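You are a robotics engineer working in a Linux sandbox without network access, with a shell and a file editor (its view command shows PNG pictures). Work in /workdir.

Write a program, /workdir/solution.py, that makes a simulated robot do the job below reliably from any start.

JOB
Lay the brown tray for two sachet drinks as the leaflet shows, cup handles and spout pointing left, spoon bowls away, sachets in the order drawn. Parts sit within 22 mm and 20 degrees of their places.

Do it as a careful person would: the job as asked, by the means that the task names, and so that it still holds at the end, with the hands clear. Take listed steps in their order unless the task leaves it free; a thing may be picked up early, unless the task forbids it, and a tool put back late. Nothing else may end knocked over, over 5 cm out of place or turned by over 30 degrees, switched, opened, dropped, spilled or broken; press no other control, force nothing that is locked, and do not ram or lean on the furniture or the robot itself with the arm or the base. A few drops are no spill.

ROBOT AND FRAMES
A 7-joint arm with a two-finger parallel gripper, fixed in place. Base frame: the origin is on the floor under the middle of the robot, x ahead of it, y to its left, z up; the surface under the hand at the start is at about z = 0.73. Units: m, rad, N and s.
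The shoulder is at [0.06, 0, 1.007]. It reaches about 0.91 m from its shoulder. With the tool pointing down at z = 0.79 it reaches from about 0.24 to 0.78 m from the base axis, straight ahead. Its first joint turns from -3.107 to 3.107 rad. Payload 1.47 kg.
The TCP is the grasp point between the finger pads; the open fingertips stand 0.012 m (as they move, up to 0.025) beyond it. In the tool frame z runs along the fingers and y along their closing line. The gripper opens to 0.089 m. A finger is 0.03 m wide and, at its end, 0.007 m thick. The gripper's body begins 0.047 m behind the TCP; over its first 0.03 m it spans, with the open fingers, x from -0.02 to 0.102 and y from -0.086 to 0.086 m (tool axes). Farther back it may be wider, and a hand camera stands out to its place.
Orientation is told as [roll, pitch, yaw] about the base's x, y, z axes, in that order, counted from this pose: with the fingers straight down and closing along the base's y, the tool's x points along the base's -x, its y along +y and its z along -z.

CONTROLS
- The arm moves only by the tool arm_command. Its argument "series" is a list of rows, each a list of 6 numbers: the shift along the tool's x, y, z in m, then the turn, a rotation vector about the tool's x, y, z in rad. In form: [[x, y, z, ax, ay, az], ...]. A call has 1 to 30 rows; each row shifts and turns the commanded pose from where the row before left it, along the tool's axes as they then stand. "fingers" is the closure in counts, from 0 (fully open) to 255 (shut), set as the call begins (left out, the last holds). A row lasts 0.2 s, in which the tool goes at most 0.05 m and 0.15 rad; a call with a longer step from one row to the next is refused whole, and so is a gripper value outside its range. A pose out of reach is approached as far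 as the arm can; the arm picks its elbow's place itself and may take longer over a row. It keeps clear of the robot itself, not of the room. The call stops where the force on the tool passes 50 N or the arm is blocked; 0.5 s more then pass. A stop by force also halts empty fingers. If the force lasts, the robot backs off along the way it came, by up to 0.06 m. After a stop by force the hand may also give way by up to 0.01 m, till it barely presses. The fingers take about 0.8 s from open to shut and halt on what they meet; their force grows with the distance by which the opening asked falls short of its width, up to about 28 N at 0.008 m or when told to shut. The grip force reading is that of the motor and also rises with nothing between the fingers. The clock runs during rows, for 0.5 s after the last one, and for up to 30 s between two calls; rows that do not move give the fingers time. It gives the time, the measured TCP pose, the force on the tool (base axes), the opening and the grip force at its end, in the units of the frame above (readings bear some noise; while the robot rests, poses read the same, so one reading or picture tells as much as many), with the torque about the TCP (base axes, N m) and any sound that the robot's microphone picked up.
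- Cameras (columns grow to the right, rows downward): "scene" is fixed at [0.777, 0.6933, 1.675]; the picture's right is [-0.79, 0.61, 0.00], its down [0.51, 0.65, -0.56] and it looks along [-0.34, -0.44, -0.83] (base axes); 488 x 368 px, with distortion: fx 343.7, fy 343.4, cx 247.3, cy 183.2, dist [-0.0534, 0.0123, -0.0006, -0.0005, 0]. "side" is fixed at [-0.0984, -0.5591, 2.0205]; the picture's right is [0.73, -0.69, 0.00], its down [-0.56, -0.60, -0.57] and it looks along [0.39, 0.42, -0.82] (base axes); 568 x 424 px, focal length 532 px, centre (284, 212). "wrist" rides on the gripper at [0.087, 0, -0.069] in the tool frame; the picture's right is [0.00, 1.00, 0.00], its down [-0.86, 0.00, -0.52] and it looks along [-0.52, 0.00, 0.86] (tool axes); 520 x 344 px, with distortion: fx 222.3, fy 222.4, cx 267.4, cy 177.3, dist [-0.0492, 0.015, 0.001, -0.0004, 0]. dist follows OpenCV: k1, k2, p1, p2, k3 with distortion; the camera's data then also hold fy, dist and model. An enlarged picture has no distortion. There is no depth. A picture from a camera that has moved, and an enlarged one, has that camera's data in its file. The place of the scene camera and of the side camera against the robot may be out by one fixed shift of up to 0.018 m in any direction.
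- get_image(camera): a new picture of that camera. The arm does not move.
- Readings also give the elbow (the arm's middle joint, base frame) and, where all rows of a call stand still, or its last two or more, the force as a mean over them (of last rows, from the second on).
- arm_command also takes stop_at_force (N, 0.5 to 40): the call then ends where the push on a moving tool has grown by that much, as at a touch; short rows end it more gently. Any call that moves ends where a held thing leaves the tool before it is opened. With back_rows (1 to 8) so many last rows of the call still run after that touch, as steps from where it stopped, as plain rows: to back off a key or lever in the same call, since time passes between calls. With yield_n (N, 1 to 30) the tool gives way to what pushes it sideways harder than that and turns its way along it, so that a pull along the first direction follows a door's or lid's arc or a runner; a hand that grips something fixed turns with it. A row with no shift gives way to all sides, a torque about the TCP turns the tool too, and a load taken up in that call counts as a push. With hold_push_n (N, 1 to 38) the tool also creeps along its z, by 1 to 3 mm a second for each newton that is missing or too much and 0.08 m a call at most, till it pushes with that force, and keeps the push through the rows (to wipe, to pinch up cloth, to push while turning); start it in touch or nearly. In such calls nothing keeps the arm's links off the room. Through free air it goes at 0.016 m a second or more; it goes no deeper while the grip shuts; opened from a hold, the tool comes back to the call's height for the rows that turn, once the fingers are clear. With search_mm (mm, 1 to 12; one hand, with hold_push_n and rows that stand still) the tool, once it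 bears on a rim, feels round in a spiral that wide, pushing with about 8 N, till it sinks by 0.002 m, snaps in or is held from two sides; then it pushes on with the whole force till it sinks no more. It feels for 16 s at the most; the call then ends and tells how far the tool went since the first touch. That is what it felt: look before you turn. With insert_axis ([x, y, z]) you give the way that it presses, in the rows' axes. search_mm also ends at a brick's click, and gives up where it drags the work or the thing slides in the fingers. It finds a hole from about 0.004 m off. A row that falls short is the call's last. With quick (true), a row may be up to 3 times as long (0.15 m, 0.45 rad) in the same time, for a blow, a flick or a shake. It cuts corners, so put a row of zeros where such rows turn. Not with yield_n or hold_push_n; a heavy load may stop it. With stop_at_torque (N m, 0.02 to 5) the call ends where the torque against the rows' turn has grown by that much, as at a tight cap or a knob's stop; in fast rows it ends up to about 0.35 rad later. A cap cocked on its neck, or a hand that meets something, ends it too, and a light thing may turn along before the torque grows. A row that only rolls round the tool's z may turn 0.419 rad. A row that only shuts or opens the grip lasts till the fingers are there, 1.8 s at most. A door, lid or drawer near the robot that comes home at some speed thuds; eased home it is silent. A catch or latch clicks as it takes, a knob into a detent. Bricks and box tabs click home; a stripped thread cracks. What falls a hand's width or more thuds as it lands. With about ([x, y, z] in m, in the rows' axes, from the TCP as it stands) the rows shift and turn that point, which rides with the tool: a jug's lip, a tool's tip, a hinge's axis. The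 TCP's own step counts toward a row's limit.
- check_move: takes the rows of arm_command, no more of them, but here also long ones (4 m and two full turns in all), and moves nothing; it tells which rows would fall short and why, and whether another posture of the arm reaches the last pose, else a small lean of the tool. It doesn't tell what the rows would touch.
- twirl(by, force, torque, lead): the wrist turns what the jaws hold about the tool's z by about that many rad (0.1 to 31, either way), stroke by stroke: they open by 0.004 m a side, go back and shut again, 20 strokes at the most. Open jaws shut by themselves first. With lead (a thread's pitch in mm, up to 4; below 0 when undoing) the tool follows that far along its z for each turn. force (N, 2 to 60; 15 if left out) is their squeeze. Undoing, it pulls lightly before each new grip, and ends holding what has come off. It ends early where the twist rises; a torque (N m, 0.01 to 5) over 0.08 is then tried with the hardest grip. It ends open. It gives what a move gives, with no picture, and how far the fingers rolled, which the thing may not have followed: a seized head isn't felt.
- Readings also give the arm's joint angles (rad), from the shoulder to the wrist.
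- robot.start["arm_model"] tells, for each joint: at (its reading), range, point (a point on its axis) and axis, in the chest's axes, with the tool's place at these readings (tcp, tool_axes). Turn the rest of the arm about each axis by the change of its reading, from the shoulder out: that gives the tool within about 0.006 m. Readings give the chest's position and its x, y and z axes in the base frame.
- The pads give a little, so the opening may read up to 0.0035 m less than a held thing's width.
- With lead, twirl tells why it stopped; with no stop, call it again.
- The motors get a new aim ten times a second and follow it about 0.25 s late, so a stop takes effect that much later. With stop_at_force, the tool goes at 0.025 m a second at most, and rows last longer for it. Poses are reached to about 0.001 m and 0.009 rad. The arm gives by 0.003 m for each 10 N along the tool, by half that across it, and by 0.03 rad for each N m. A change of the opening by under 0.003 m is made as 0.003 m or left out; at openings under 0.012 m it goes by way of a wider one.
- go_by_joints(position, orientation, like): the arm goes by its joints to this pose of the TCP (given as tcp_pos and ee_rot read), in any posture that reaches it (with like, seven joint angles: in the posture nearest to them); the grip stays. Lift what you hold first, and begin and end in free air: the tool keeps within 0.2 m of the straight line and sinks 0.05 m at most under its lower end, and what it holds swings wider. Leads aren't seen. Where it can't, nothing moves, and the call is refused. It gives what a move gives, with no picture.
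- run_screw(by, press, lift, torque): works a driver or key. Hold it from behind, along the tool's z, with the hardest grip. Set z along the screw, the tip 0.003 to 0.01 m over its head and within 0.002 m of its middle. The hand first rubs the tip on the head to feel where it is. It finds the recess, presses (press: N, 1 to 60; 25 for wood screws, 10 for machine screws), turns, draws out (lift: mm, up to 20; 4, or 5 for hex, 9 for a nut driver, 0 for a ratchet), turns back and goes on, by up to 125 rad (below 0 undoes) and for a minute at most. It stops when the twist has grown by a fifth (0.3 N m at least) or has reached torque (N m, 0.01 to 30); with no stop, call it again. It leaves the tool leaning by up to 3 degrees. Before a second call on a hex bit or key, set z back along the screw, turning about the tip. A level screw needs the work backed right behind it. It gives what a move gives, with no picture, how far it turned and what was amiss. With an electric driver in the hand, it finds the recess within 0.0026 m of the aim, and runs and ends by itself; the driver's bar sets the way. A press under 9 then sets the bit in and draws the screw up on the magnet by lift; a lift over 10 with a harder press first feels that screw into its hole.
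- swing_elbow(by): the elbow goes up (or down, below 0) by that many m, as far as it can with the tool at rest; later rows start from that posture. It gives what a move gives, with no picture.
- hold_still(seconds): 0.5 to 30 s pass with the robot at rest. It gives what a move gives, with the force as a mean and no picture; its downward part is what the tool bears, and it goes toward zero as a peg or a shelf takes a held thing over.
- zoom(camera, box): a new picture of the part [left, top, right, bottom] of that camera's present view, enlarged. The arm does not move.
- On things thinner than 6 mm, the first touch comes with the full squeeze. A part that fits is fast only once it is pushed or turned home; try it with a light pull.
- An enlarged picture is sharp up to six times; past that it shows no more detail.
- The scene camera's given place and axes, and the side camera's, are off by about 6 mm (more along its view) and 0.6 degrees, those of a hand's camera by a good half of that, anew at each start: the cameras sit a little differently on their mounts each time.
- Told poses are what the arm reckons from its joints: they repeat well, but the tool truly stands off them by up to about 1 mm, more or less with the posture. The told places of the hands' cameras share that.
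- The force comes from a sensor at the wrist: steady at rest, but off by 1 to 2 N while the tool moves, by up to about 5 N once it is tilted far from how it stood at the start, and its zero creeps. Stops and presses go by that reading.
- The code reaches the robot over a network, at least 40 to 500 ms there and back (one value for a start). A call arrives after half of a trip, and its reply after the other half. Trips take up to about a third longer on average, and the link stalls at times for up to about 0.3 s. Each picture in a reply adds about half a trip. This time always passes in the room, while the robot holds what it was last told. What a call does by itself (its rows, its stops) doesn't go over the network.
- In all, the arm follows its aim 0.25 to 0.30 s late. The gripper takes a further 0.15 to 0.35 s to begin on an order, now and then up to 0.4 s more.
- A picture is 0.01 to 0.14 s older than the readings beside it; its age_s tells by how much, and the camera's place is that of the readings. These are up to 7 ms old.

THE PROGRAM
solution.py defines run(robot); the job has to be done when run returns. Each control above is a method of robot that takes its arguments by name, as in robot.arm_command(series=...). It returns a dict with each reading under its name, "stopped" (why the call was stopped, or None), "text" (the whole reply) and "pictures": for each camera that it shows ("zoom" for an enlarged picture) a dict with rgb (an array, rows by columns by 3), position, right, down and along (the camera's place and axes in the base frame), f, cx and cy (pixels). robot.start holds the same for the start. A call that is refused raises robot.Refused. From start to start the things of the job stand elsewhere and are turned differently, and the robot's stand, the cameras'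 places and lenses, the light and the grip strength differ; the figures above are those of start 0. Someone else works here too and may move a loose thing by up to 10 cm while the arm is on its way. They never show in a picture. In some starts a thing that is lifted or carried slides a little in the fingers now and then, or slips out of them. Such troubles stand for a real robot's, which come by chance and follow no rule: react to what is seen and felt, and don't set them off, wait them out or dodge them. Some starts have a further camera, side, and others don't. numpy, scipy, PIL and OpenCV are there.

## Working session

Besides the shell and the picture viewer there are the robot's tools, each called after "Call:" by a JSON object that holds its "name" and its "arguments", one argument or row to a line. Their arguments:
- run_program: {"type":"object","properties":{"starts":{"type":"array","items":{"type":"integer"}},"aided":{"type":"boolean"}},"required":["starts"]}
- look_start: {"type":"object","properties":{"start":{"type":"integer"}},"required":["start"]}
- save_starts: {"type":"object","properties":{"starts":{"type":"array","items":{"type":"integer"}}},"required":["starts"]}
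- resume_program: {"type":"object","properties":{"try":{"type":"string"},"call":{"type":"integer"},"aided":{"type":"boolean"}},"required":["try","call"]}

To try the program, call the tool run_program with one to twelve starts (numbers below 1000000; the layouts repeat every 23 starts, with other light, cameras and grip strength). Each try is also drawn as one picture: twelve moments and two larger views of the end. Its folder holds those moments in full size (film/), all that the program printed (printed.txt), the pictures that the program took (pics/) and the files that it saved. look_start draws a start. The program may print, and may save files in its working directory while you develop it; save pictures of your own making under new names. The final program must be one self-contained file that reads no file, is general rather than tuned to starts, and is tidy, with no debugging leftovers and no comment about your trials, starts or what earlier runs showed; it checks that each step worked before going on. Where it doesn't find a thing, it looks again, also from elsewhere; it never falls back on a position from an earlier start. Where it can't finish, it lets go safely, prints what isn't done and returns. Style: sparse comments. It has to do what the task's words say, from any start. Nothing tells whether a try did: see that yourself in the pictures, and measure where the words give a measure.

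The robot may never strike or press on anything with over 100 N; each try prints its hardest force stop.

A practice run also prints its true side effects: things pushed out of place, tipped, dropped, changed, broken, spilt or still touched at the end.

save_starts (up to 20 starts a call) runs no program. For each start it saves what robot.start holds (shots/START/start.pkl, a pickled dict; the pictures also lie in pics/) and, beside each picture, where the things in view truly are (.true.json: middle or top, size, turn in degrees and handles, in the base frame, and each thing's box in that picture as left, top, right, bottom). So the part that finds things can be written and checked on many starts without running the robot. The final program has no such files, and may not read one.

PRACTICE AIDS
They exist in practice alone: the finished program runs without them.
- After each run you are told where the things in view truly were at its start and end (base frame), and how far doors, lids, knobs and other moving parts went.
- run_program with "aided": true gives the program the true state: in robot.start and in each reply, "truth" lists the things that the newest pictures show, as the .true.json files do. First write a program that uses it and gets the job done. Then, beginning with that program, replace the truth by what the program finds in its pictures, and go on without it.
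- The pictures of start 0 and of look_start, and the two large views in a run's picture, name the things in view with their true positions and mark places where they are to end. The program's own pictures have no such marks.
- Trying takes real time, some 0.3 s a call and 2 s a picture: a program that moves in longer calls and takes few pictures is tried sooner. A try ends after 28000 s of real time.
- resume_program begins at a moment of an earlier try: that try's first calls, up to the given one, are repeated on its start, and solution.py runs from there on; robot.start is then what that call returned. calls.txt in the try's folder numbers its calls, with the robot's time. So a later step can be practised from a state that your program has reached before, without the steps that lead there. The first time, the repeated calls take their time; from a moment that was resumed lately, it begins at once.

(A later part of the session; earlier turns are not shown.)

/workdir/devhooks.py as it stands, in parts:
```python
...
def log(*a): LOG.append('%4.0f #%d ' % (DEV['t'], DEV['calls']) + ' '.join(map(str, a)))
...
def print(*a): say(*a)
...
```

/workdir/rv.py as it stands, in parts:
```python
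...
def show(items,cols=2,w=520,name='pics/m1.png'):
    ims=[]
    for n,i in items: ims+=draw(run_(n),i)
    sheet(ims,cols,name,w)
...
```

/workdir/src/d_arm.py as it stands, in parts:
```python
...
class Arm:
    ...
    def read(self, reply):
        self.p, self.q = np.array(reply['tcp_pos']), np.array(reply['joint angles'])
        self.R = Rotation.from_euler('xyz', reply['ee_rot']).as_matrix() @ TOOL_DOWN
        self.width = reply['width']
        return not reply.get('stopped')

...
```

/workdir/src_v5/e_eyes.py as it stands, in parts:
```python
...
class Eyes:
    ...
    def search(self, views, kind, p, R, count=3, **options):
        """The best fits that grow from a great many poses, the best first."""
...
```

Call:
{"name": "run_program", "arguments": {
  "starts": [0,15,103,300,305,309,500,505,600,604,612,615]
}}

```text
start 0: the program ran to its end; ended at 850 s after 542 calls; force stops 0; side effects: none; picture: runs/041_start0/film.png
truly, at the start (base frame, m): serving tray middle [0.47, 0.04, 0.74], turned -90.0 degrees; saucer middle [0.362, 0.399, 0.739], turned -95.0 degrees; cup middle [0.543, 0.352, 0.76], turned 5.0 degrees; spoon middle [0.515, 0.509, 0.809], turned -130.0 degrees; saucer middle [0.353, -0.288, 0.739], turned -86.0 degrees; cup middle [0.529, -0.264, 0.76], turned 25.0 degrees; spoon middle [0.507, 0.529, 0.809], turned 167.0 degrees; sachet rack middle [0.506, -0.427, 0.746], turned -169.0 degrees; orange sachet middle [0.696, -0.275, 0.775], turned -90.0 degrees; lemon sachet middle [0.632, -0.275, 0.775], turned -90.0 degrees; berry sachet middle [0.664, -0.275, 0.775], turned -90.0 degrees; hot water pot middle [0.715, 0.337, 0.776], turned 107.0 degrees; pot lid middle [0.737, 0.477, 0.743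], turned 37.0 degrees; sugar bowl middle [0.614, -0.462, 0.757], turned 21.0 degrees; sugar lid middle [0.39, -0.449, 0.743], turned 19.0 degrees; leaflet middle [0.774, 0.009, 0.863], turned -98.0 degrees
truly, at the end (base frame, m): serving tray middle [0.47, 0.04, 0.74], turned -90.0 degrees; saucer middle [0.409, 0.179, 0.744], turned 158.0 degrees; cup middle [0.413, 0.195, 0.77], turned 89.0 degrees; spoon middle [0.429, -0.141, 0.742], turned 2.0 degrees; saucer middle [0.41, -0.031, 0.744], turned -9.0 degrees; cup middle [0.412, -0.021, 0.77], turned 91.0 degrees; spoon middle [0.424, 0.075, 0.742], turned 0.0 degrees; sachet rack middle [0.552, 0.186, 0.751], turned 0.0 degrees; orange sachet middle [0.551, 0.22, 0.78], turned 0.0 degrees; lemon sachet middle [0.553, 0.184, 0.78], turned 0.0 degrees; berry sachet middle [0.551, 0.153, 0.78], turned 1.0 degrees; hot water pot middle [0.558, -0.007, 0.781], turned -90.0 degrees; pot lid middle [0.558, -0.002, 0.834], turned -20.0 degrees; sugar bowl middle [0.568, -0.13, 0.762], turned 50.0 degrees; sugar lid middle [0.569, -0.13, 0.797], turned 64.0 degrees; leaflet middle [0.774, 0.009, 0.863], turned -98.0 degrees
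right saucer: the fingers met something
The tray is laid.
t 850 calls 542 pics 188 cpu 71 real 549

start 15: the program ran to its end; ended at 1089 s after 527 calls; force stops 0; side effects: none; picture: runs/041_start15/film.png
truly, at the start (base frame, m): serving tray middle [0.47, -0.01, 0.74], turned -90.0 degrees; saucer middle [0.362, 0.393, 0.739], turned -87.0 degrees; cup middle [0.549, 0.294, 0.76], turned -20.0 degrees; spoon middle [0.587, 0.415, 0.809], turned -157.0 degrees; saucer middle [0.35, -0.384, 0.739], turned -99.0 degrees; cup middle [0.529, -0.314, 0.76], turned 25.0 degrees; spoon middle [0.589, 0.435, 0.809], turned 140.0 degrees; sachet rack middle [0.815, -0.404, 0.746], turned -29.0 degrees; orange sachet middle [0.696, -0.325, 0.775], turned -90.0 degrees; lemon sachet middle [0.632, -0.325, 0.775], turned -90.0 degrees; berry sachet middle [0.664, -0.325, 0.775], turned -90.0 degrees; hot water pot middle [0.761, 0.311, 0.776], turned 59.0 degrees; pot lid middle [0.458, 0.584, 0.743], turned 24.0 degrees; sugar bowl middle [0.55, -0.502, 0.757], turned 0.0 degrees; sugar lid middle [0.423, -0.542, 0.743], turned 42.0 degrees
truly, at the end (base frame, m): serving tray middle [0.47, -0.01, 0.74], turned -90.0 degrees; saucer middle [0.413, 0.128, 0.744], turned 168.0 degrees; cup middle [0.417, 0.143, 0.77], turned 88.0 degrees; spoon middle [0.43, -0.187, 0.742], turned 1.0 degrees; saucer middle [0.412, -0.081, 0.744], turned -10.0 degrees; cup middle [0.415, -0.072, 0.77], turned 88.0 degrees; spoon middle [0.429, 0.024, 0.742], turned 1.0 degrees; sachet rack middle [0.554, 0.133, 0.751], turned 180.0 degrees; orange sachet middle [0.555, 0.165, 0.78], turned -1.0 degrees; lemon sachet middle [0.554, 0.135, 0.78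], turned 0.0 degrees; berry sachet middle [0.555, 0.102, 0.78], turned 1.0 degrees; hot water pot middle [0.562, -0.056, 0.781], turned -91.0 degrees; pot lid middle [0.562, -0.053, 0.834], turned -34.0 degrees; sugar bowl middle [0.566, -0.18, 0.762], turned 30.0 degrees; sugar lid middle [0.567, -0.18, 0.797], turned 86.0 degrees; spoon pot middle [0.601, 0.426, 0.78], turned -90.0 degrees
truly, parts that move: light switch rocker turns from -7 (shut) to 7 (open) degrees: 7 at the start, 7 to 7 on the way, 7 at the end
The tray is laid.
t 1088 calls 527 pics 182 cpu 72 real 597

start 103: the program ran to its end; ended at 897 s after 543 calls; force stops 0; side effects: none; picture: runs/041_start103/film.png
truly, at the start (base frame, m): serving tray middle [0.47, -0.06, 0.74], turned -90.0 degrees; saucer middle [0.338, 0.295, 0.739], turned -86.0 degrees; cup middle [0.571, 0.282, 0.76], turned -2.0 degrees; spoon middle [0.529, 0.402, 0.809], turned -177.0 degrees; saucer middle [0.339, -0.412, 0.739], turned -5.0 degrees; cup middle [0.488, -0.374, 0.76], turned 96.0 degrees; spoon middle [0.538, 0.421, 0.809], turned 120.0 degrees; sachet rack middle [0.491, -0.547, 0.746], turned 117.0 degrees; orange sachet middle [0.696, -0.375, 0.775], turned -90.0 degrees; lemon sachet middle [0.632, -0.375, 0.775], turned -90.0 degrees; berry sachet middle [0.664, -0.375, 0.775], turned -90.0 degrees; hot water pot middle [0.704, 0.315, 0.776], turned -75.0 degrees; pot lid middle [0.385, 0.494, 0.743], turned -88.0 degrees; sugar bowl middle [0.677, -0.51, 0.757], turned 6.0 degrees; sugar lid middle [0.326, -0.561, 0.743], turned 56.0 degrees
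truly, at the end (base frame, m): serving tray middle [0.47, -0.06, 0.74], turned -90.0 degrees; saucer middle [0.409, 0.078, 0.744], turned -175.0 degrees; cup middle [0.413, 0.093, 0.77], turned 86.0 degrees; spoon middle [0.428, -0.234, 0.742], turned 0.0 degrees; saucer middle [0.408, -0.13, 0.744], turned 101.0 degrees; cup middle [0.407, -0.122, 0.77], turned 90.0 degrees; spoon middle [0.425, -0.027, 0.742], turned 2.0 degrees; sachet rack middle [0.544, 0.082, 0.751], turned 180.0 degrees; orange sachet middle [0.546, 0.113, 0.78], turned -1.0 degrees; lemon sachet middle [0.545, 0.082, 0.78], turned 1.0 degrees; berry sachet middle [0.545, 0.049, 0.78], turned 1.0 degrees; hot water pot middle [0.559, -0.107, 0.781], turned -88.0 degrees; pot lid middle [0.559, -0.103, 0.834], turned -163.0 degrees; sugar bowl middle [0.565, -0.229, 0.762], turned 36.0 degrees; sugar lid middle [0.565, -0.229, 0.797], turned 86.0 degrees; spoon pot middle [0.546, 0.408, 0.78], turned -109.0 degrees
left saucer: it slipped in the fingers
The tray is laid.
t 897 calls 543 pics 187 cpu 83 real 582

start 300: the program ran to its end; ended at 1023 s after 539 calls; force stops 0; side effects: none; picture: runs/041_start300/film.png
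truly, at the start (base frame, m): serving tray middle [0.432, -0.024, 0.74], turned -88.0 degrees; saucer middle [0.285, 0.407, 0.739], turned 108.0 degrees; cup middle [0.5, 0.303, 0.76], turned 4.0 degrees; spoon middle [0.481, 0.416, 0.809], turned -162.0 degrees; saucer middle [0.298, -0.363, 0.739], turned -92.0 degrees; cup middle [0.483, -0.348, 0.76], turned -6.0 degrees; spoon middle [0.484, 0.437, 0.809], turned 136.0 degrees; sachet rack middle [0.447, -0.507, 0.746], turned 159.0 degrees; orange sachet middle [0.646, -0.325, 0.775], turned -90.0 degrees; lemon sachet middle [0.582, -0.325, 0.775], turned -90.0 degrees; berry sachet middle [0.614, -0.325, 0.775], turned -90.0 degrees; hot water pot middle [0.68, 0.373, 0.776], turned -38.0 degrees; pot lid middle [0.4, 0.558, 0.743], turned -106.0 degrees; sugar bowl middle [0.647, -0.427, 0.757], turned -111.0 degrees; sugar lid middle [0.312, -0.534, 0.743], turned -50.0 degrees; spoon pot middle [0.496, 0.425, 0.78], turned -96.0 degrees
truly, at the end (base frame, m): serving tray middle [0.432, -0.023, 0.74], turned -88.0 degrees; saucer middle [0.363, 0.112, 0.744], turned -11.0 degrees; cup middle [0.365, 0.127, 0.77], turned 91.0 degrees; spoon middle [0.395, -0.198, 0.742], turned 1.0 degrees; saucer middle [0.373, -0.095, 0.744], turned 1.0 degrees; cup middle [0.374, -0.085, 0.77], turned 94.0 degrees; spoon middle [0.385, 0.01, 0.742], turned 2.0 degrees; sachet rack middle [0.505, 0.125, 0.751], turned -178.0 degrees; orange sachet middle [0.505, 0.155, 0.78], turned 2.0 degrees; lemon sachet middle [0.505, 0.123, 0.78], turned 2.0 degrees; berry sachet middle [0.506, 0.094, 0.78], turned 2.0 degrees; hot water pot middle [0.523, -0.069, 0.781], turned -88.0 degrees; pot lid middle [0.522, -0.064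, 0.834], turned 115.0 degrees; sugar bowl middle [0.534, -0.192, 0.762], turned -95.0 degrees; sugar lid middle [0.533, -0.191, 0.797], turned -18.0 degrees; spoon pot middle [0.496, 0.425, 0.78], turned -96.0 degrees
truly, parts that move: light switch rocker turns from -7 (shut) to 7 (open) degrees: 7 at the start, 7 to 7 on the way, 7 at the end
pot lid: it slipped in the fingers
The tray is laid.
t 1022 calls 539 pics 186 cpu 78 real 596

start 305: the program ran to its end; ended at 852 s after 523 calls; force stops 0; side effects: none; picture: runs/041_start305/film.png
truly, at the start (base frame, m): serving tray middle [0.42, 0.09, 0.74], turned -90.0 degrees; saucer middle [0.311, 0.425, 0.739], turned -95.0 degrees; cup middle [0.479, 0.395, 0.76], turned -25.0 degrees; spoon middle [0.489, 0.516, 0.809], turned -157.0 degrees; saucer middle [0.304, -0.235, 0.739], turned -99.0 degrees; cup middle [0.479, -0.214, 0.76], turned 25.0 degrees; spoon middle [0.492, 0.537, 0.809], turned 140.0 degrees; sachet rack middle [0.456, -0.369, 0.746], turned 14.0 degrees; orange sachet middle [0.646, -0.225, 0.775], turned -90.0 degrees; lemon sachet middle [0.582, -0.225, 0.775], turned -90.0 degrees; berry sachet middle [0.614, -0.225, 0.775], turned -90.0 degrees; hot water pot middle [0.696, 0.487, 0.776], turned -141.0 degrees; pot lid middle [0.309, 0.569, 0.744], turned -130.0 degrees; sugar bowl middle [0.688, -0.329, 0.757], turned 142.0 degrees; sugar lid middle [0.293, -0.415, 0.743], turned 128.0 degrees; spoon pot middle [0.505, 0.526, 0.78], turned -92.0 degrees
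truly, at the end (base frame, m): serving tray middle [0.42, 0.09, 0.74], turned -90.0 degrees; saucer middle [0.362, 0.233, 0.744], turned 101.0 degrees; cup middle [0.366, 0.25, 0.77], turned 88.0 degrees; spoon middle [0.38, -0.08, 0.742], turned -1.0 degrees; saucer middle [0.359, 0.024, 0.744], turned -54.0 degrees; cup middle [0.362, 0.034, 0.77], turned 91.0 degrees; spoon middle [0.375, 0.132, 0.742], turned -1.0 degrees; sachet rack middle [0.5, 0.242, 0.751], turned 180.0 degrees; orange sachet middle [0.5, 0.272, 0.78], turned 0.0 degrees; lemon sachet middle [0.5, 0.242, 0.78], turned -1.0 degrees; berry sachet middle [0.5, 0.211, 0.78], turned 1.0 degrees; hot water pot middle [0.51, 0.046, 0.781], turned -89.0 degrees; pot lid middle [0.51, 0.051, 0.834], turned 170.0 degrees; sugar bowl middle [0.519, -0.076, 0.762], turned 159.0 degrees; sugar lid middle [0.519, -0.075, 0.797], turned 173.0 degrees; leaflet middle [0.707, 0.124, 0.863], turned -84.0 degrees
truly, parts that move: light switch rocker turns from -7 (shut) to 7 (open) degrees: 7 at the start, 7 to 7 on the way, 7 at the end
The tray is laid.
t 852 calls 523 pics 182 cpu 72 real 545

start 309: the program ran to its end; ended at 903 s after 545 calls; force stops 0; side effects: none; picture: runs/041_start309/film.png
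truly, at the start (base frame, m): serving tray middle [0.42, -0.01, 0.74], turned -90.0 degrees; saucer middle [0.355, 0.307, 0.739], turned -92.0 degrees; cup middle [0.518, 0.31, 0.76], turned 5.0 degrees; spoon middle [0.462, 0.46, 0.809], turned -150.0 degrees; saucer middle [0.294, -0.358, 0.739], turned -89.0 degrees; cup middle [0.479, -0.314, 0.76], turned 25.0 degrees; spoon middle [0.461, 0.48, 0.809], turned 147.0 degrees; sachet rack middle [0.444, -0.475, 0.746], turned 8.0 degrees; orange sachet middle [0.646, -0.325, 0.775], turned -90.0 degrees; lemon sachet middle [0.582, -0.325, 0.775], turned -90.0 degrees; berry sachet middle [0.614, -0.325, 0.775], turned -90.0 degrees; hot water pot middle [0.699, 0.327, 0.776], turned 34.0 degrees; pot lid middle [0.281, 0.503, 0.743], turned 77.0 degrees; sugar bowl middle [0.558, -0.522, 0.757], turned -164.0 degrees; sugar lid middle [0.617, -0.431, 0.743], turned -78.0 degrees; spoon pot middle [0.475, 0.471, 0.78], turned -84.0 degrees
truly, at the end (base frame, m): serving tray middle [0.42, -0.01, 0.74], turned -90.0 degrees; saucer middle [0.357, 0.126, 0.744], turned 149.0 degrees; cup middle [0.36, 0.14, 0.77], turned 91.0 degrees; spoon middle [0.377, -0.182, 0.742], turned 1.0 degrees; saucer middle [0.354, -0.077, 0.744], turned 5.0 degrees; cup middle [0.355, -0.067, 0.77], turned 90.0 degrees; spoon middle [0.373, 0.026, 0.742], turned 0.0 degrees; sachet rack middle [0.495, 0.135, 0.751], turned -179.0 degrees; orange sachet middle [0.496, 0.167, 0.78], turned 0.0 degrees; lemon sachet middle [0.496, 0.133, 0.78], turned 1.0 degrees; berry sachet middle [0.496, 0.104, 0.78], turned 2.0 degrees; hot water pot middle [0.507, -0.056, 0.781], turned -89.0 degrees; pot lid middle [0.507, -0.051, 0.834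], turned 17.0 degrees; sugar bowl middle [0.515, -0.181, 0.762], turned -150.0 degrees; sugar lid middle [0.515, -0.18, 0.797], turned -63.0 degrees; leaflet middle [0.71, 0.003, 0.863], turned -98.0 degrees
truly, parts that move: light switch rocker turns from -7 (shut) to 7 (open) degrees: 7 at the start, 7 to 7 on the way, 7 at the end
rack: the fingers met something
The tray is laid.
t 903 calls 545 pics 188 cpu 73 real 558

start 500: the program ran to its end; ended at 845 s after 524 calls; force stops 0; side effects: none; picture: runs/041_start500/film.png
truly, at the start (base frame, m): serving tray middle [0.47, 0.09, 0.74], turned -90.0 degrees; saucer middle [0.349, 0.414, 0.739], turned -91.0 degrees; cup middle [0.555, 0.391, 0.76], turned -8.0 degrees; spoon middle [0.529, 0.535, 0.809], turned -127.0 degrees; saucer middle [0.322, -0.269, 0.739], turned 52.0 degrees; cup middle [0.508, -0.237, 0.76], turned 13.0 degrees; spoon middle [0.52, 0.554, 0.809], turned 170.0 degrees; sachet rack middle [0.596, -0.367, 0.746], turned -115.0 degrees; orange sachet middle [0.696, -0.225, 0.775], turned -90.0 degrees; lemon sachet middle [0.632, -0.225, 0.775], turned -90.0 degrees; berry sachet middle [0.664, -0.225, 0.775], turned -90.0 degrees; hot water pot middle [0.735, 0.421, 0.776], turned -79.0 degrees; pot lid middle [0.317, 0.591, 0.743], turned 83.0 degrees; sugar bowl middle [0.722, -0.37, 0.757], turned 130.0 degrees; sugar lid middle [0.394, -0.443, 0.743], turned -173.0 degrees
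truly, at the end (base frame, m): serving tray middle [0.47, 0.09, 0.74], turned -90.0 degrees; saucer middle [0.409, 0.229, 0.744], turned 119.0 degrees; cup middle [0.412, 0.244, 0.77], turned 92.0 degrees; spoon middle [0.428, -0.081, 0.742], turned -5.0 degrees; saucer middle [0.408, 0.018, 0.744], turned 97.0 degrees; cup middle [0.412, 0.029, 0.77], turned 89.0 degrees; spoon middle [0.423, 0.127, 0.742], turned 1.0 degrees; sachet rack middle [0.548, 0.235, 0.751], turned 0.0 degrees; orange sachet middle [0.548, 0.266, 0.78], turned 0.0 degrees; lemon sachet middle [0.549, 0.237, 0.78], turned 0.0 degrees; berry sachet middle [0.549, 0.204, 0.78], turned 2.0 degrees; hot water pot middle [0.557, 0.044, 0.781], turned -90.0 degrees; pot lid middle [0.558, 0.048, 0.834], turned 24.0 degrees; sugar bowl middle [0.565, -0.079, 0.762], turned 146.0 degrees; sugar lid middle [0.565, -0.079, 0.797], turned -128.0 degrees; leaflet middle [0.795, 0.075, 0.863], turned -89.0 degrees
truly, parts that move: light switch rocker turns from -7 (shut) to 7 (open) degrees: 7 at the start, 7 to 7 on the way, 7 at the end
The tray is laid.
t 844 calls 524 pics 182 cpu 70 real 537

start 505: the program ran to its end; ended at 912 s after 542 calls; force stops 0; side effects: none; picture: runs/041_start505/film.png
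truly, at the start (base frame, m): serving tray middle [0.42, -0.01, 0.74], turned -90.0 degrees; saucer middle [0.289, 0.337, 0.739], turned -70.0 degrees; cup middle [0.516, 0.301, 0.76], turned -34.0 degrees; spoon middle [0.466, 0.453, 0.809], turned -139.0 degrees; saucer middle [0.292, -0.332, 0.739], turned 176.0 degrees; cup middle [0.479, -0.314, 0.76], turned 25.0 degrees; spoon middle [0.462, 0.474, 0.809], turned 159.0 degrees; sachet rack middle [0.407, -0.487, 0.746], turned -76.0 degrees; orange sachet middle [0.646, -0.325, 0.775], turned -90.0 degrees; lemon sachet middle [0.582, -0.325, 0.775], turned -90.0 degrees; berry sachet middle [0.614, -0.325, 0.775], turned -90.0 degrees; hot water pot middle [0.679, 0.286, 0.776], turned -129.0 degrees; pot lid middle [0.303, 0.495, 0.743], turned -78.0 degrees; sugar bowl middle [0.619, -0.425, 0.757], turned -72.0 degrees; sugar lid middle [0.53, -0.475, 0.743], turned -167.0 degrees; spoon pot middle [0.478, 0.467, 0.78], turned -73.0 degrees
truly, at the end (base frame, m): serving tray middle [0.42, -0.01, 0.74], turned -90.0 degrees; saucer middle [0.363, 0.127, 0.744], turned -159.0 degrees; cup middle [0.368, 0.142, 0.77], turned 86.0 degrees; spoon middle [0.38, -0.185, 0.742], turned 1.0 degrees; saucer middle [0.362, -0.081, 0.744], turned -124.0 degrees; cup middle [0.365, -0.073, 0.77], turned 89.0 degrees; spoon middle [0.375, 0.024, 0.742], turned 0.0 degrees; sachet rack middle [0.5, 0.132, 0.751], turned 0.0 degrees; orange sachet middle [0.5, 0.163, 0.78], turned -1.0 degrees; lemon sachet middle [0.501, 0.134, 0.78], turned 0.0 degrees; berry sachet middle [0.499, 0.101, 0.78], turned 1.0 degrees; hot water pot middle [0.51, -0.057, 0.781], turned -90.0 degrees; pot lid middle [0.511, -0.054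, 0.834], turned -139.0 degrees; sugar bowl middle [0.515, -0.18, 0.762], turned -71.0 degrees; sugar lid middle [0.516, -0.18, 0.797], turned -137.0 degrees; spoon pot middle [0.477, 0.468, 0.78], turned -71.0 degrees
sugar bowl: it has been moved
The tray is laid.
t 911 calls 542 pics 189 cpu 74 real 559

start 600: the program ran to its end; ended at 1097 s after 593 calls; force stops 0; side effects: none; picture: runs/041_start600/film.png
truly, at the start (base frame, m): serving tray middle [0.42, 0.09, 0.74], turned -90.0 degrees; saucer middle [0.301, 0.438, 0.739], turned -87.0 degrees; cup middle [0.507, 0.396, 0.76], turned 2.0 degrees; spoon middle [0.455, 0.515, 0.809], turned -156.0 degrees; saucer middle [0.281, -0.259, 0.739], turned -90.0 degrees; cup middle [0.466, -0.239, 0.76], turned 20.0 degrees; spoon middle [0.457, 0.536, 0.809], turned 142.0 degrees; sachet rack middle [0.441, -0.396, 0.746], turned 147.0 degrees; orange sachet middle [0.646, -0.225, 0.775], turned -90.0 degrees; lemon sachet middle [0.582, -0.225, 0.775], turned -90.0 degrees; berry sachet middle [0.614, -0.225, 0.775], turned -90.0 degrees; hot water pot middle [0.646, 0.482, 0.776], turned -88.0 degrees; pot lid middle [0.401, 0.649, 0.743], turned 45.0 degrees; sugar bowl middle [0.559, -0.397, 0.757], turned -178.0 degrees; sugar lid middle [0.301, -0.396, 0.743], turned -174.0 degrees; leaflet middle [0.716, 0.08, 0.863], turned -99.0 degrees
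truly, at the end (base frame, m): serving tray middle [0.42, 0.09, 0.74], turned -90.0 degrees; saucer middle [0.357, 0.229, 0.744], turned 153.0 degrees; cup middle [0.36, 0.244, 0.77], turned 90.0 degrees; spoon middle [0.378, -0.081, 0.742], turned -1.0 degrees; saucer middle [0.358, 0.018, 0.744], turned 29.0 degrees; cup middle [0.36, 0.027, 0.77], turned 90.0 degrees; spoon middle [0.375, 0.129, 0.742], turned 0.0 degrees; sachet rack middle [0.491, 0.232, 0.751], turned -179.0 degrees; orange sachet middle [0.492, 0.264, 0.78], turned 0.0 degrees; lemon sachet middle [0.492, 0.233, 0.78], turned 1.0 degrees; berry sachet middle [0.492, 0.199, 0.78], turned 2.0 degrees; hot water pot middle [0.508, 0.041, 0.781], turned -89.0 degrees; pot lid middle [0.508, 0.045, 0.834], turned -15.0 degrees; sugar bowl middle [0.515, -0.081, 0.762], turned -167.0 degrees; sugar lid middle [0.514, -0.08, 0.797], turned -129.0 degrees; leaflet middle [0.716, 0.08, 0.863], turned -99.0 degrees
right spoon: it slipped in the fingers
   stop right spoon [ 33.9 561.  107.9] yaw -87 tilt 52 False
sugar bowl: it has been moved
The tray is laid.
t 1097 calls 593 pics 205 cpu 90 real 624

start 604: the program ran to its end; ended at 898 s after 541 calls; force stops 0; side effects: none; picture: runs/041_start604/film.png
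truly, at the start (base frame, m): serving tray middle [0.42, 0.09, 0.74], turned -90.0 degrees; saucer middle [0.311, 0.425, 0.739], turned -95.0 degrees; cup middle [0.479, 0.395, 0.76], turned -25.0 degrees; spoon middle [0.489, 0.516, 0.809], turned -157.0 degrees; saucer middle [0.304, -0.235, 0.739], turned -99.0 degrees; cup middle [0.479, -0.214, 0.76], turned 25.0 degrees; spoon middle [0.492, 0.537, 0.809], turned 140.0 degrees; sachet rack middle [0.456, -0.369, 0.746], turned 14.0 degrees; orange sachet middle [0.646, -0.225, 0.775], turned -90.0 degrees; lemon sachet middle [0.582, -0.225, 0.775], turned -90.0 degrees; berry sachet middle [0.614, -0.225, 0.775], turned -90.0 degrees; hot water pot middle [0.696, 0.487, 0.776], turned -141.0 degrees; pot lid middle [0.309, 0.569, 0.744], turned -130.0 degrees; sugar bowl middle [0.688, -0.329, 0.757], turned 142.0 degrees; sugar lid middle [0.293, -0.415, 0.743], turned 128.0 degrees; spoon pot middle [0.505, 0.526, 0.78], turned -92.0 degrees
truly, at the end (base frame, m): serving tray middle [0.42, 0.09, 0.74], turned -90.0 degrees; saucer middle [0.358, 0.235, 0.744], turned 101.0 degrees; cup middle [0.363, 0.251, 0.77], turned 87.0 degrees; spoon middle [0.38, -0.079, 0.742], turned -1.0 degrees; saucer middle [0.359, 0.021, 0.744], turned -53.0 degrees; cup middle [0.361, 0.031, 0.77], turned 91.0 degrees; spoon middle [0.376, 0.13, 0.742], turned 0.0 degrees; sachet rack middle [0.502, 0.239, 0.751], turned -180.0 degrees; orange sachet middle [0.501, 0.269, 0.78], turned 0.0 degrees; lemon sachet middle [0.503, 0.24, 0.78], turned 0.0 degrees; berry sachet middle [0.501, 0.208, 0.78], turned 1.0 degrees; hot water pot middle [0.509, 0.046, 0.781], turned -90.0 degrees; pot lid middle [0.509, 0.05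, 0.834], turned 171.0 degrees; sugar bowl middle [0.516, -0.075, 0.762], turned 158.0 degrees; sugar lid middle [0.517, -0.074, 0.797], turned 173.0 degrees; leaflet middle [0.707, 0.124, 0.863], turned -84.0 degrees
truly, parts that move: light switch rocker turns from -7 (shut) to 7 (open) degrees: 7 at the start, 7 to 7 on the way, 7 at the end
left cup: it has been moved
The tray is laid.
t 898 calls 541 pics 189 cpu 75 real 562

start 612: the program ran to its end; ended at 1069 s after 524 calls; force stops 0; side effects: none; picture: runs/041_start612/film.png
truly, at the start (base frame, m): serving tray middle [0.494, -0.023, 0.74], turned -90.0 degrees; saucer middle [0.344, 0.32, 0.739], turned -91.0 degrees; cup middle [0.529, 0.295, 0.76], turned -25.0 degrees; spoon middle [0.548, 0.416, 0.809], turned -168.0 degrees; saucer middle [0.353, -0.362, 0.739], turned -83.0 degrees; cup middle [0.528, -0.364, 0.76], turned 101.0 degrees; spoon middle [0.554, 0.435, 0.809], turned 129.0 degrees; sachet rack middle [0.762, -0.39, 0.746], turned 14.0 degrees; orange sachet middle [0.696, -0.325, 0.775], turned -90.0 degrees; lemon sachet middle [0.632, -0.325, 0.775], turned -90.0 degrees; berry sachet middle [0.664, -0.325, 0.775], turned -90.0 degrees; hot water pot middle [0.721, 0.331, 0.776], turned -43.0 degrees; pot lid middle [0.327, 0.584, 0.743], turned -109.0 degrees; sugar bowl middle [0.631, -0.504, 0.757], turned 62.0 degrees; sugar lid middle [0.42, -0.543, 0.743], turned -12.0 degrees; leaflet middle [0.764, -0.019, 0.863], turned -93.0 degrees
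truly, at the end (base frame, m): serving tray middle [0.494, -0.023, 0.74], turned -90.0 degrees; saucer middle [0.432, 0.118, 0.744], turned 148.0 degrees; cup middle [0.433, 0.133, 0.77], turned 93.0 degrees; spoon middle [0.447, -0.196, 0.742], turned -2.0 degrees; saucer middle [0.434, -0.093, 0.744], turned 7.0 degrees; cup middle [0.433, -0.083, 0.77], turned 89.0 degrees; spoon middle [0.451, 0.013, 0.742], turned 0.0 degrees; sachet rack middle [0.57, 0.121, 0.751], turned 180.0 degrees; orange sachet middle [0.571, 0.153, 0.78], turned -1.0 degrees; lemon sachet middle [0.57, 0.122, 0.78], turned 0.0 degrees; berry sachet middle [0.571, 0.089, 0.78], turned 1.0 degrees; hot water pot middle [0.582, -0.073, 0.781], turned -96.0 degrees; pot lid middle [0.584, -0.068, 0.834], turned -168.0 degrees; sugar bowl middle [0.589, -0.195, 0.762], turned 77.0 degrees; sugar lid middle [0.589, -0.195, 0.797], turned 32.0 degrees; spoon pot middle [0.562, 0.422, 0.78], turned -105.0 degrees
The tray is laid.
t 1068 calls 524 pics 182 cpu 76 real 597

start 615: the program ran to its end; ended at 1068 s after 524 calls; force stops 0; side effects: none; picture: runs/041_start615/film.png
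truly, at the start (base frame, m): serving tray middle [0.47, 0.09, 0.74], turned -90.0 degrees; saucer middle [0.349, 0.414, 0.739], turned -91.0 degrees; cup middle [0.555, 0.391, 0.76], turned -8.0 degrees; spoon middle [0.529, 0.535, 0.809], turned -127.0 degrees; saucer middle [0.322, -0.269, 0.739], turned 52.0 degrees; cup middle [0.508, -0.237, 0.76], turned 13.0 degrees; spoon middle [0.52, 0.554, 0.809], turned 170.0 degrees; sachet rack middle [0.596, -0.367, 0.746], turned -115.0 degrees; orange sachet middle [0.696, -0.225, 0.775], turned -90.0 degrees; lemon sachet middle [0.632, -0.225, 0.775], turned -90.0 degrees; berry sachet middle [0.664, -0.225, 0.775], turned -90.0 degrees; hot water pot middle [0.735, 0.421, 0.776], turned -79.0 degrees; pot lid middle [0.317, 0.591, 0.743], turned 83.0 degrees; sugar bowl middle [0.722, -0.37, 0.757], turned 130.0 degrees; sugar lid middle [0.394, -0.443, 0.743], turned -173.0 degrees
truly, at the end (base frame, m): serving tray middle [0.47, 0.09, 0.74], turned -90.0 degrees; saucer middle [0.412, 0.231, 0.744], turned 120.0 degrees; cup middle [0.416, 0.246, 0.77], turned 88.0 degrees; spoon middle [0.43, -0.081, 0.742], turned 0.0 degrees; saucer middle [0.407, 0.015, 0.744], turned 98.0 degrees; cup middle [0.411, 0.025, 0.77], turned 89.0 degrees; spoon middle [0.427, 0.126, 0.742], turned -1.0 degrees; sachet rack middle [0.554, 0.233, 0.751], turned 0.0 degrees; orange sachet middle [0.554, 0.267, 0.78], turned -1.0 degrees; lemon sachet middle [0.554, 0.235, 0.78], turned 0.0 degrees; berry sachet middle [0.554, 0.2, 0.78], turned 1.0 degrees; hot water pot middle [0.56, 0.041, 0.781], turned -90.0 degrees; pot lid middle [0.56, 0.045, 0.834], turned 23.0 degrees; sugar bowl middle [0.565, -0.081, 0.762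], turned 146.0 degrees; sugar lid middle [0.564, -0.08, 0.797], turned -133.0 degrees; leaflet middle [0.795, 0.075, 0.863], turned -89.0 degrees
truly, parts that move: light switch rocker turns from -7 (shut) to 7 (open) degrees: 7 at the start, 7 to 7 on the way, 7 at the end
The tray is laid.
t 1067 calls 524 pics 182 cpu 70 real 580
```

```bash
cd /workdir && grep -E "sachet|calib" runs/040_start631/log.txt | cut -c1-130 | head -20; cat rv.py | head -40; echo; python3 - <<'E'
import glob,re
import numpy as np
for f in sorted(glob.glob('runs/03[89]_*/log.txt')+glob.glob('runs/04[01]_*/log.txt')):
    L=open(f).read()
    h=re.search(r'sachet holder (\S+) at \[(.*?)\]',L); hp=np.array(h[2].split(),float)
    out=[]
    for fl,o in (('orange',32),('lemon',-32),('berry',0)):
        seg=L[L.index('LAY '+fl):]
        m=re.search(fl+r' sachet (\S+) at \[(.*?)\]',seg); p=np.array(m[2].split(),float)
        pl=re.search(r'open (\d+) cost (\S+)',seg)
        out.append('%s %s d(%.1f %.1f) o%s'%(fl[0],m[1],p[0]-hp[0]-o,p[1]-hp[1],pl[1]))
    print(f[5:17],h[1],' | '.join(out))
E
```

```text
  62 #33 calib True 9 [-0.9 -3.4 -3.8 -4.1  4.2  9.7] 
 124 #81   fit[37] sachet holder 0.55 at [ 616.4 -324.5  730. ] moved [-2.6 -4.6  0. ] yaw 90 tilt 0  cpu 0.4
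 150 #101   fit[47] orange sachet 0.60 at [ 646.4 -324.5  734. ] moved [30.  0.  0.] yaw 90 tilt 0  cpu 0.3
 154 #105   fit[49] lemon sachet 0.64 at [ 588.4 -324.3  734. ] moved [-28.1   0.3   0. ] yaw 90 tilt 0  cpu 0.3
 159 #109   fit[51] berry sachet 0.52 at [ 614.2 -324.5  734. ] moved [-2.2  0.   0. ] yaw 90 tilt 0  cpu 0.3
 714 #444 LAY orange sachet
 723 #452   fit[151] orange sachet 0.71 at [ 646.4 -324.7  734. ] moved [ 0.  -0.2  0. ] yaw 90 tilt 0  cpu 0.3
 758 #467   fit[153] orange sachet 0.64 at [506.1 166.  739. ] moved [-1.9 -1.5  0. ] yaw -1 tilt 0  cpu 0.3
 758 #467    end orange sachet [-1.9 -1.5  0. ] yaw -1 tilt 0 True
 758 #467 LAY lemon sachet
 767 #475   fit[157] lemon sachet 0.49 at [ 589.2 -324.1  734. ] moved [0.9 0.2 0. ] yaw 89 tilt 0  cpu 0.3
 810 #488 lemon sachet: its way was barred
 810 #488 LAY lemon sachet
 821 #496   fit[161] lemon sachet 0.50 at [ 589.  -323.2  734. ] moved [-0.2  0.9  0. ] yaw 90 tilt 0  cpu 0.4
 859 #511   fit[163] lemon sachet 0.44 at [505.4 134.4 739. ] moved [-1.7 -1.3  0. ] yaw 1 tilt 0  cpu 0.4
 859 #511    end lemon sachet [-1.7 -1.3  0. ] yaw -0 tilt 0 True
 859 #511 LAY berry sachet
 869 #519   fit[167] berry sachet 0.66 at [ 614.2 -324.6  734. ] moved [ 0.  -0.1  0. ] yaw 89 tilt 0  cpu 0.3
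 906 #535   fit[169] berry sachet 0.55 at [507.9  96.  739. ] moved [-0.2 -2.7  0. ] yaw 2 tilt 0  cpu 0.3
 906 #535    end berry sachet [-0.2 -2.7  0. ] yaw -0 tilt 0 True
exec(open('vt.py').read())
import warnings; warnings.simplefilter('ignore')
KINDS={k.name:k for k in (TRAY,LEAFLET,BEAKER,HOLDER,SPOON,SAUCER,CUP,POT,POT_LID,BOWL,BOWL_LID,RACK,*SACHETS.values())}
def run_(name):
    f=sorted(glob.glob(f'runs/{name}/shots.pkl'))[-1]; D=pickle.load(open(f,'rb'))
    return D
def pic(x):
    p=dict(x['pic']); p['rgb']=cv2.imdecode(p.pop('jpg'),1)[...,::-1].copy(); return p
def state(D,i):
    f=D['shots'][i]['fit']; sc=Scene.__new__(Scene); sc.eyes=Eyes(); sc.eyes.mount,sc.eyes.table=f['mount'],f['table']
    sc.things=[Thing(KINDS[n],p,R) for n,p,R in f['things']]; th=sc.things[f['me']]
    vs=[View(pic(x)) for x in D['shots'][i-1:i+1]]
    tr=[t for x in D['shots'][i-1:i+1] for t in truths(x) if t.kind is th.kind]; tr=min(tr,key=lambda t:norm(t.p-f['fit'][0])) if tr else None
    return sc,vs,th,Thing(th.kind,*f['guess']),Thing(th.kind,*f['fit']),tr
def draw(D,i,th=None,both=True):
    sc,vs,_,g,f,tr=state(D,i); out=[]; th=th or f
    for x,v in zip(D['shots'][i-1:i+1],vs):
        im=pic(x)['rgb']; im=np.uint8(255*(im/max(1,np.percentile(im,99.5))).clip(0,1)**0.8)
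        for u in sc.eyes.project(v,th.world(th.kind.edges[:,:3])):
            if np.abs(u).max()<2000: cv2.circle(im,(int(round(u[0])),int(round(u[1]))),1,(0,255,0),-1)
        out.append(im)
    return out
def show(items,cols=2,w=520,name='pics/m1.png'):
    ims=[]
    for n,i in items: ims+=draw(run_(n),i)
    sheet(ims,cols,name,w)
def fits(D,kind): return [i for i,x in enumerate(D['shots']) if 'fit' in x and kind in x['fit']['kind']]

038_start600 0.66 o 0.73 d(-1.7 -0.3) o22 | l 0.57 d(-2.0 0.0) o22 | b 0.68 d(-2.1 -0.4) o22
038_start601 0.57 o 0.75 d(-2.9 -0.5) o22 | l 0.68 d(-3.1 0.1) o22 | b 0.63 d(-2.7 -0.6) o22
038_start602 0.63 o 0.77 d(-2.7 -0.1) o22 | l 0.58 d(-1.9 0.2) o22 | b 0.66 d(-2.2 0.4) o22
038_start603 0.54 o 0.72 d(-3.4 -0.5) o22 | l 0.66 d(-3.7 -0.2) o22 | b 0.62 d(-3.4 0.2) o22
038_start604 0.61 o 0.73 d(-1.4 0.1) o22 | l 0.59 d(-1.7 0.5) o22 | b 0.63 d(-1.9 0.2) o22
038_start605 0.57 o 0.77 d(-2.7 0.0) o22 | l 0.61 d(-2.4 -0.2) o22 | b 0.65 d(-2.7 -0.2) o22
038_start606 0.55 o 0.74 d(-2.5 -0.2) o22 | l 0.67 d(-2.8 0.4) o22 | b 0.63 d(-2.3 -0.6) o22
038_start607 0.64 o 0.74 d(-2.3 0.0) o22 | l 0.60 d(-1.7 0.3) o22 | b 0.67 d(-1.8 -0.6) o22
038_start608 0.60 o 0.76 d(-2.4 0.1) o22 | l 0.57 d(-1.9 0.1) o22 | b 0.67 d(-2.2 -0.2) o22
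038_start609 0.59 o 0.74 d(-2.7 -0.4) o22 | l 0.70 d(-3.0 -0.3) o22 | b 0.64 d(-2.4 -1.3) o22
038_start610 0.65 o 0.76 d(-2.3 -0.3) o22 | l 0.67 d(-2.4 -0.5) o22 | b 0.61 d(-2.1 -0.1) o22
038_start611 0.58 o 0.74 d(-3.4 0.6) o22 | l 0.58 d(-2.6 0.3) o22 | b 0.64 d(-2.8 0.3) o22
039_start612 0.51 o 0.73 d(-3.2 -0.4) o22 | l 0.68 d(-3.7 0.0) o22 | b 0.66 d(-3.3 -0.9) o22
039_start613 0.60 o 0.75 d(-2.5 -0.4) o22 | l 0.68 d(-2.6 -0.4) o22 | b 0.67 d(-1.9 -0.6) o22
039_start614 0.52 o 0.73 d(-2.7 -0.2) o22 | l 0.61 d(-2.0 -0.7) o22 | b 0.64 d(-2.3 -0.5) o22
039_start615 0.62 o 0.74 d(-2.8 0.2) o22 | l 0.67 d(-2.6 1.0) o22 | b 0.67 d(-2.3 -0.1) o22
039_start616 0.59 o 0.69 d(-2.0 -0.2) o22 | l 0.67 d(-2.4 0.3) o22 | b 0.63 d(-2.0 -0.7) o22
039_start617 0.53 o 0.76 d(-2.6 0.1) o22 | l 0.66 d(-2.8 0.8) o22 | b 0.64 d(-2.4 -0.2) o22
039_start618 0.55 o 0.74 d(-2.6 0.0) o22 | l 0.61 d(-2.3 0.0) o22 | b 0.66 d(-2.2 -0.2) o22
039_start619 0.51 o 0.73 d(-2.5 0.3) o22 | l 0.68 d(-2.5 0.7) o22 | b 0.64 d(-2.0 0.2) o22
039_start620 0.61 o 0.76 d(-2.3 -0.2) o22 | l 0.58 d(-2.1 -0.2) o22 | b 0.66 d(-2.6 0.0) o22
039_start621 0.52 o 0.72 d(-2.6 -0.2) o22 | l 0.61 d(-2.0 -0.1) o22 | b 0.67 d(-2.3 -0.6) o22
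039_start622 0.64 o 0.77 d(-2.1 -0.2) o22 | l 0.59 d(-2.2 0.0) o22 | b 0.61 d(-2.3 0.0) o22
039_start623 0.62 o 0.73 d(-2.2 -0.6) o22 | l 0.56 d(-2.1 -0.8) o22 | b 0.64 d(-2.3 -0.8) o22
040_start619 0.47 o 0.74 d(-2.3 0.4) o22 | l 0.68 d(-2.2 0.2) o22 | b 0.65 d(-1.5 0.7) o22
040_start624 0.59 o 0.74 d(-3.2 -0.5) o22 | l 0.67 d(-2.5 -0.3) o22 | b 0.63 d(-2.8 -0.5) o22
040_start625 0.57 o 0.76 d(-2.3 -0.4) o22 | l 0.62 d(-2.2 0.2) o22 | b 0.63 d(-1.8 -0.5) o22
040_start626 0.48 o 0.74 d(-2.4 -0.2) o22 | l 0.69 d(-2.5 -1.1) o22 | b 0.67 d(-2.3 -0.9) o22
040_start627 0.58 o 0.71 d(-1.9 -0.3) o22 | l 0.60 d(-1.5 -0.5) o22 | b 0.66 d(-1.9 -0.1) o22
040_start628 0.56 o 0.74 d(-2.3 -0.3) o22 | l 0.60 d(-2.0 -0.6) o22 | b 0.68 d(-2.1 -0.5) o22
040_start629 0.56 o 0.75 d(-2.1 -0.4) o22 | l 0.67 d(-2.3 -0.7) o22 | b 0.65 d(-2.1 -0.3) o22
040_start630 0.55 o 0.75 d(-1.4 0.8) o22 | l 0.63 d(-2.1 0.0) o22 | b 0.66 d(-2.4 0.2) o22
040_start631 0.55 o 0.71 d(-2.0 -0.2) o22 | l 0.49 d(4.8 0.4) o75 | b 0.66 d(-2.2 -0.1) o22
040_start632 0.51 o 0.64 d(-1.2 0.2) o22 | l 0.63 d(-1.3 0.3) o22 | b 0.54 d(-1.7 1.0) o22
040_start633 0.54 o 0.74 d(-2.5 -0.3) o22 | l 0.69 d(-2.4 0.3) o22 | b 0.65 d(-2.7 -0.6) o22
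040_start634 0.59 o 0.72 d(-2.0 -0.1) o22 | l 0.59 d(-1.5 0.1) o22 | b 0.66 d(-2.2 -0.7) o22
041_start0/l 0.58 o 0.73 d(-2.9 -0.3) o22 | l 0.55 d(-1.2 -0.7) o22 | b 0.65 d(-2.3 -1.1) o22
041_start103 0.44 o 0.72 d(-1.9 0.1) o22 | l 0.65 d(-1.8 -0.1) o22 | b 0.62 d(-1.9 -0.5) o22
041_start15/ 0.56 o 0.72 d(-2.5 -0.1) o22 | l 0.68 d(-2.5 0.1) o22 | b 0.65 d(-2.2 -0.1) o22
041_start300 0.56 o 0.76 d(-2.8 -0.8) o22 | l 0.60 d(-1.9 -0.6) o22 | b 0.66 d(-2.4 -0.8) o22
041_start305 0.58 o 0.70 d(-2.6 -0.5) o22 | l 0.61 d(-2.6 -0.4) o22 | b 0.67 d(-2.3 -0.6) o22
041_start309 0.51 o 0.74 d(-2.9 -0.9) o22 | l 0.59 d(-2.2 -0.4) o22 | b 0.66 d(-3.1 -1.0) o22
041_start500 0.67 o 0.73 d(-2.2 0.2) o22 | l 0.67 d(-2.7 0.7) o22 | b 0.65 d(-2.0 0.6) o22
041_start505 0.56 o 0.75 d(-2.5 -0.3) o22 | l 0.65 d(-2.2 -0.2) o22 | b 0.67 d(-2.6 -0.6) o22
041_start600 0.67 o 0.72 d(-2.1 -0.2) o22 | l 0.57 d(-1.7 0.0) o22 | b 0.69 d(-1.9 -0.4) o22
041_start604 0.63 o 0.72 d(-2.4 -0.4) o22 | l 0.60 d(-2.5 -0.5) o22 | b 0.65 d(-2.6 -0.4) o22
041_start612 0.53 o 0.77 d(-3.7 -0.4) o22 | l 0.70 d(-3.6 -0.1) o22 | b 0.64 d(-3.7 -0.2) o22
041_start615 0.61 o 0.74 d(-2.4 0.1) o22 | l 0.66 d(-2.7 1.0) o22 | b 0.64 d(-2.1 -0.4) o22
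```

```bash
cd /workdir && python3 - <<'E'
exec(open('rv.py').read())
show([('040_start631',49),('040_start631',157)])
E
```

```text
(no output)
```

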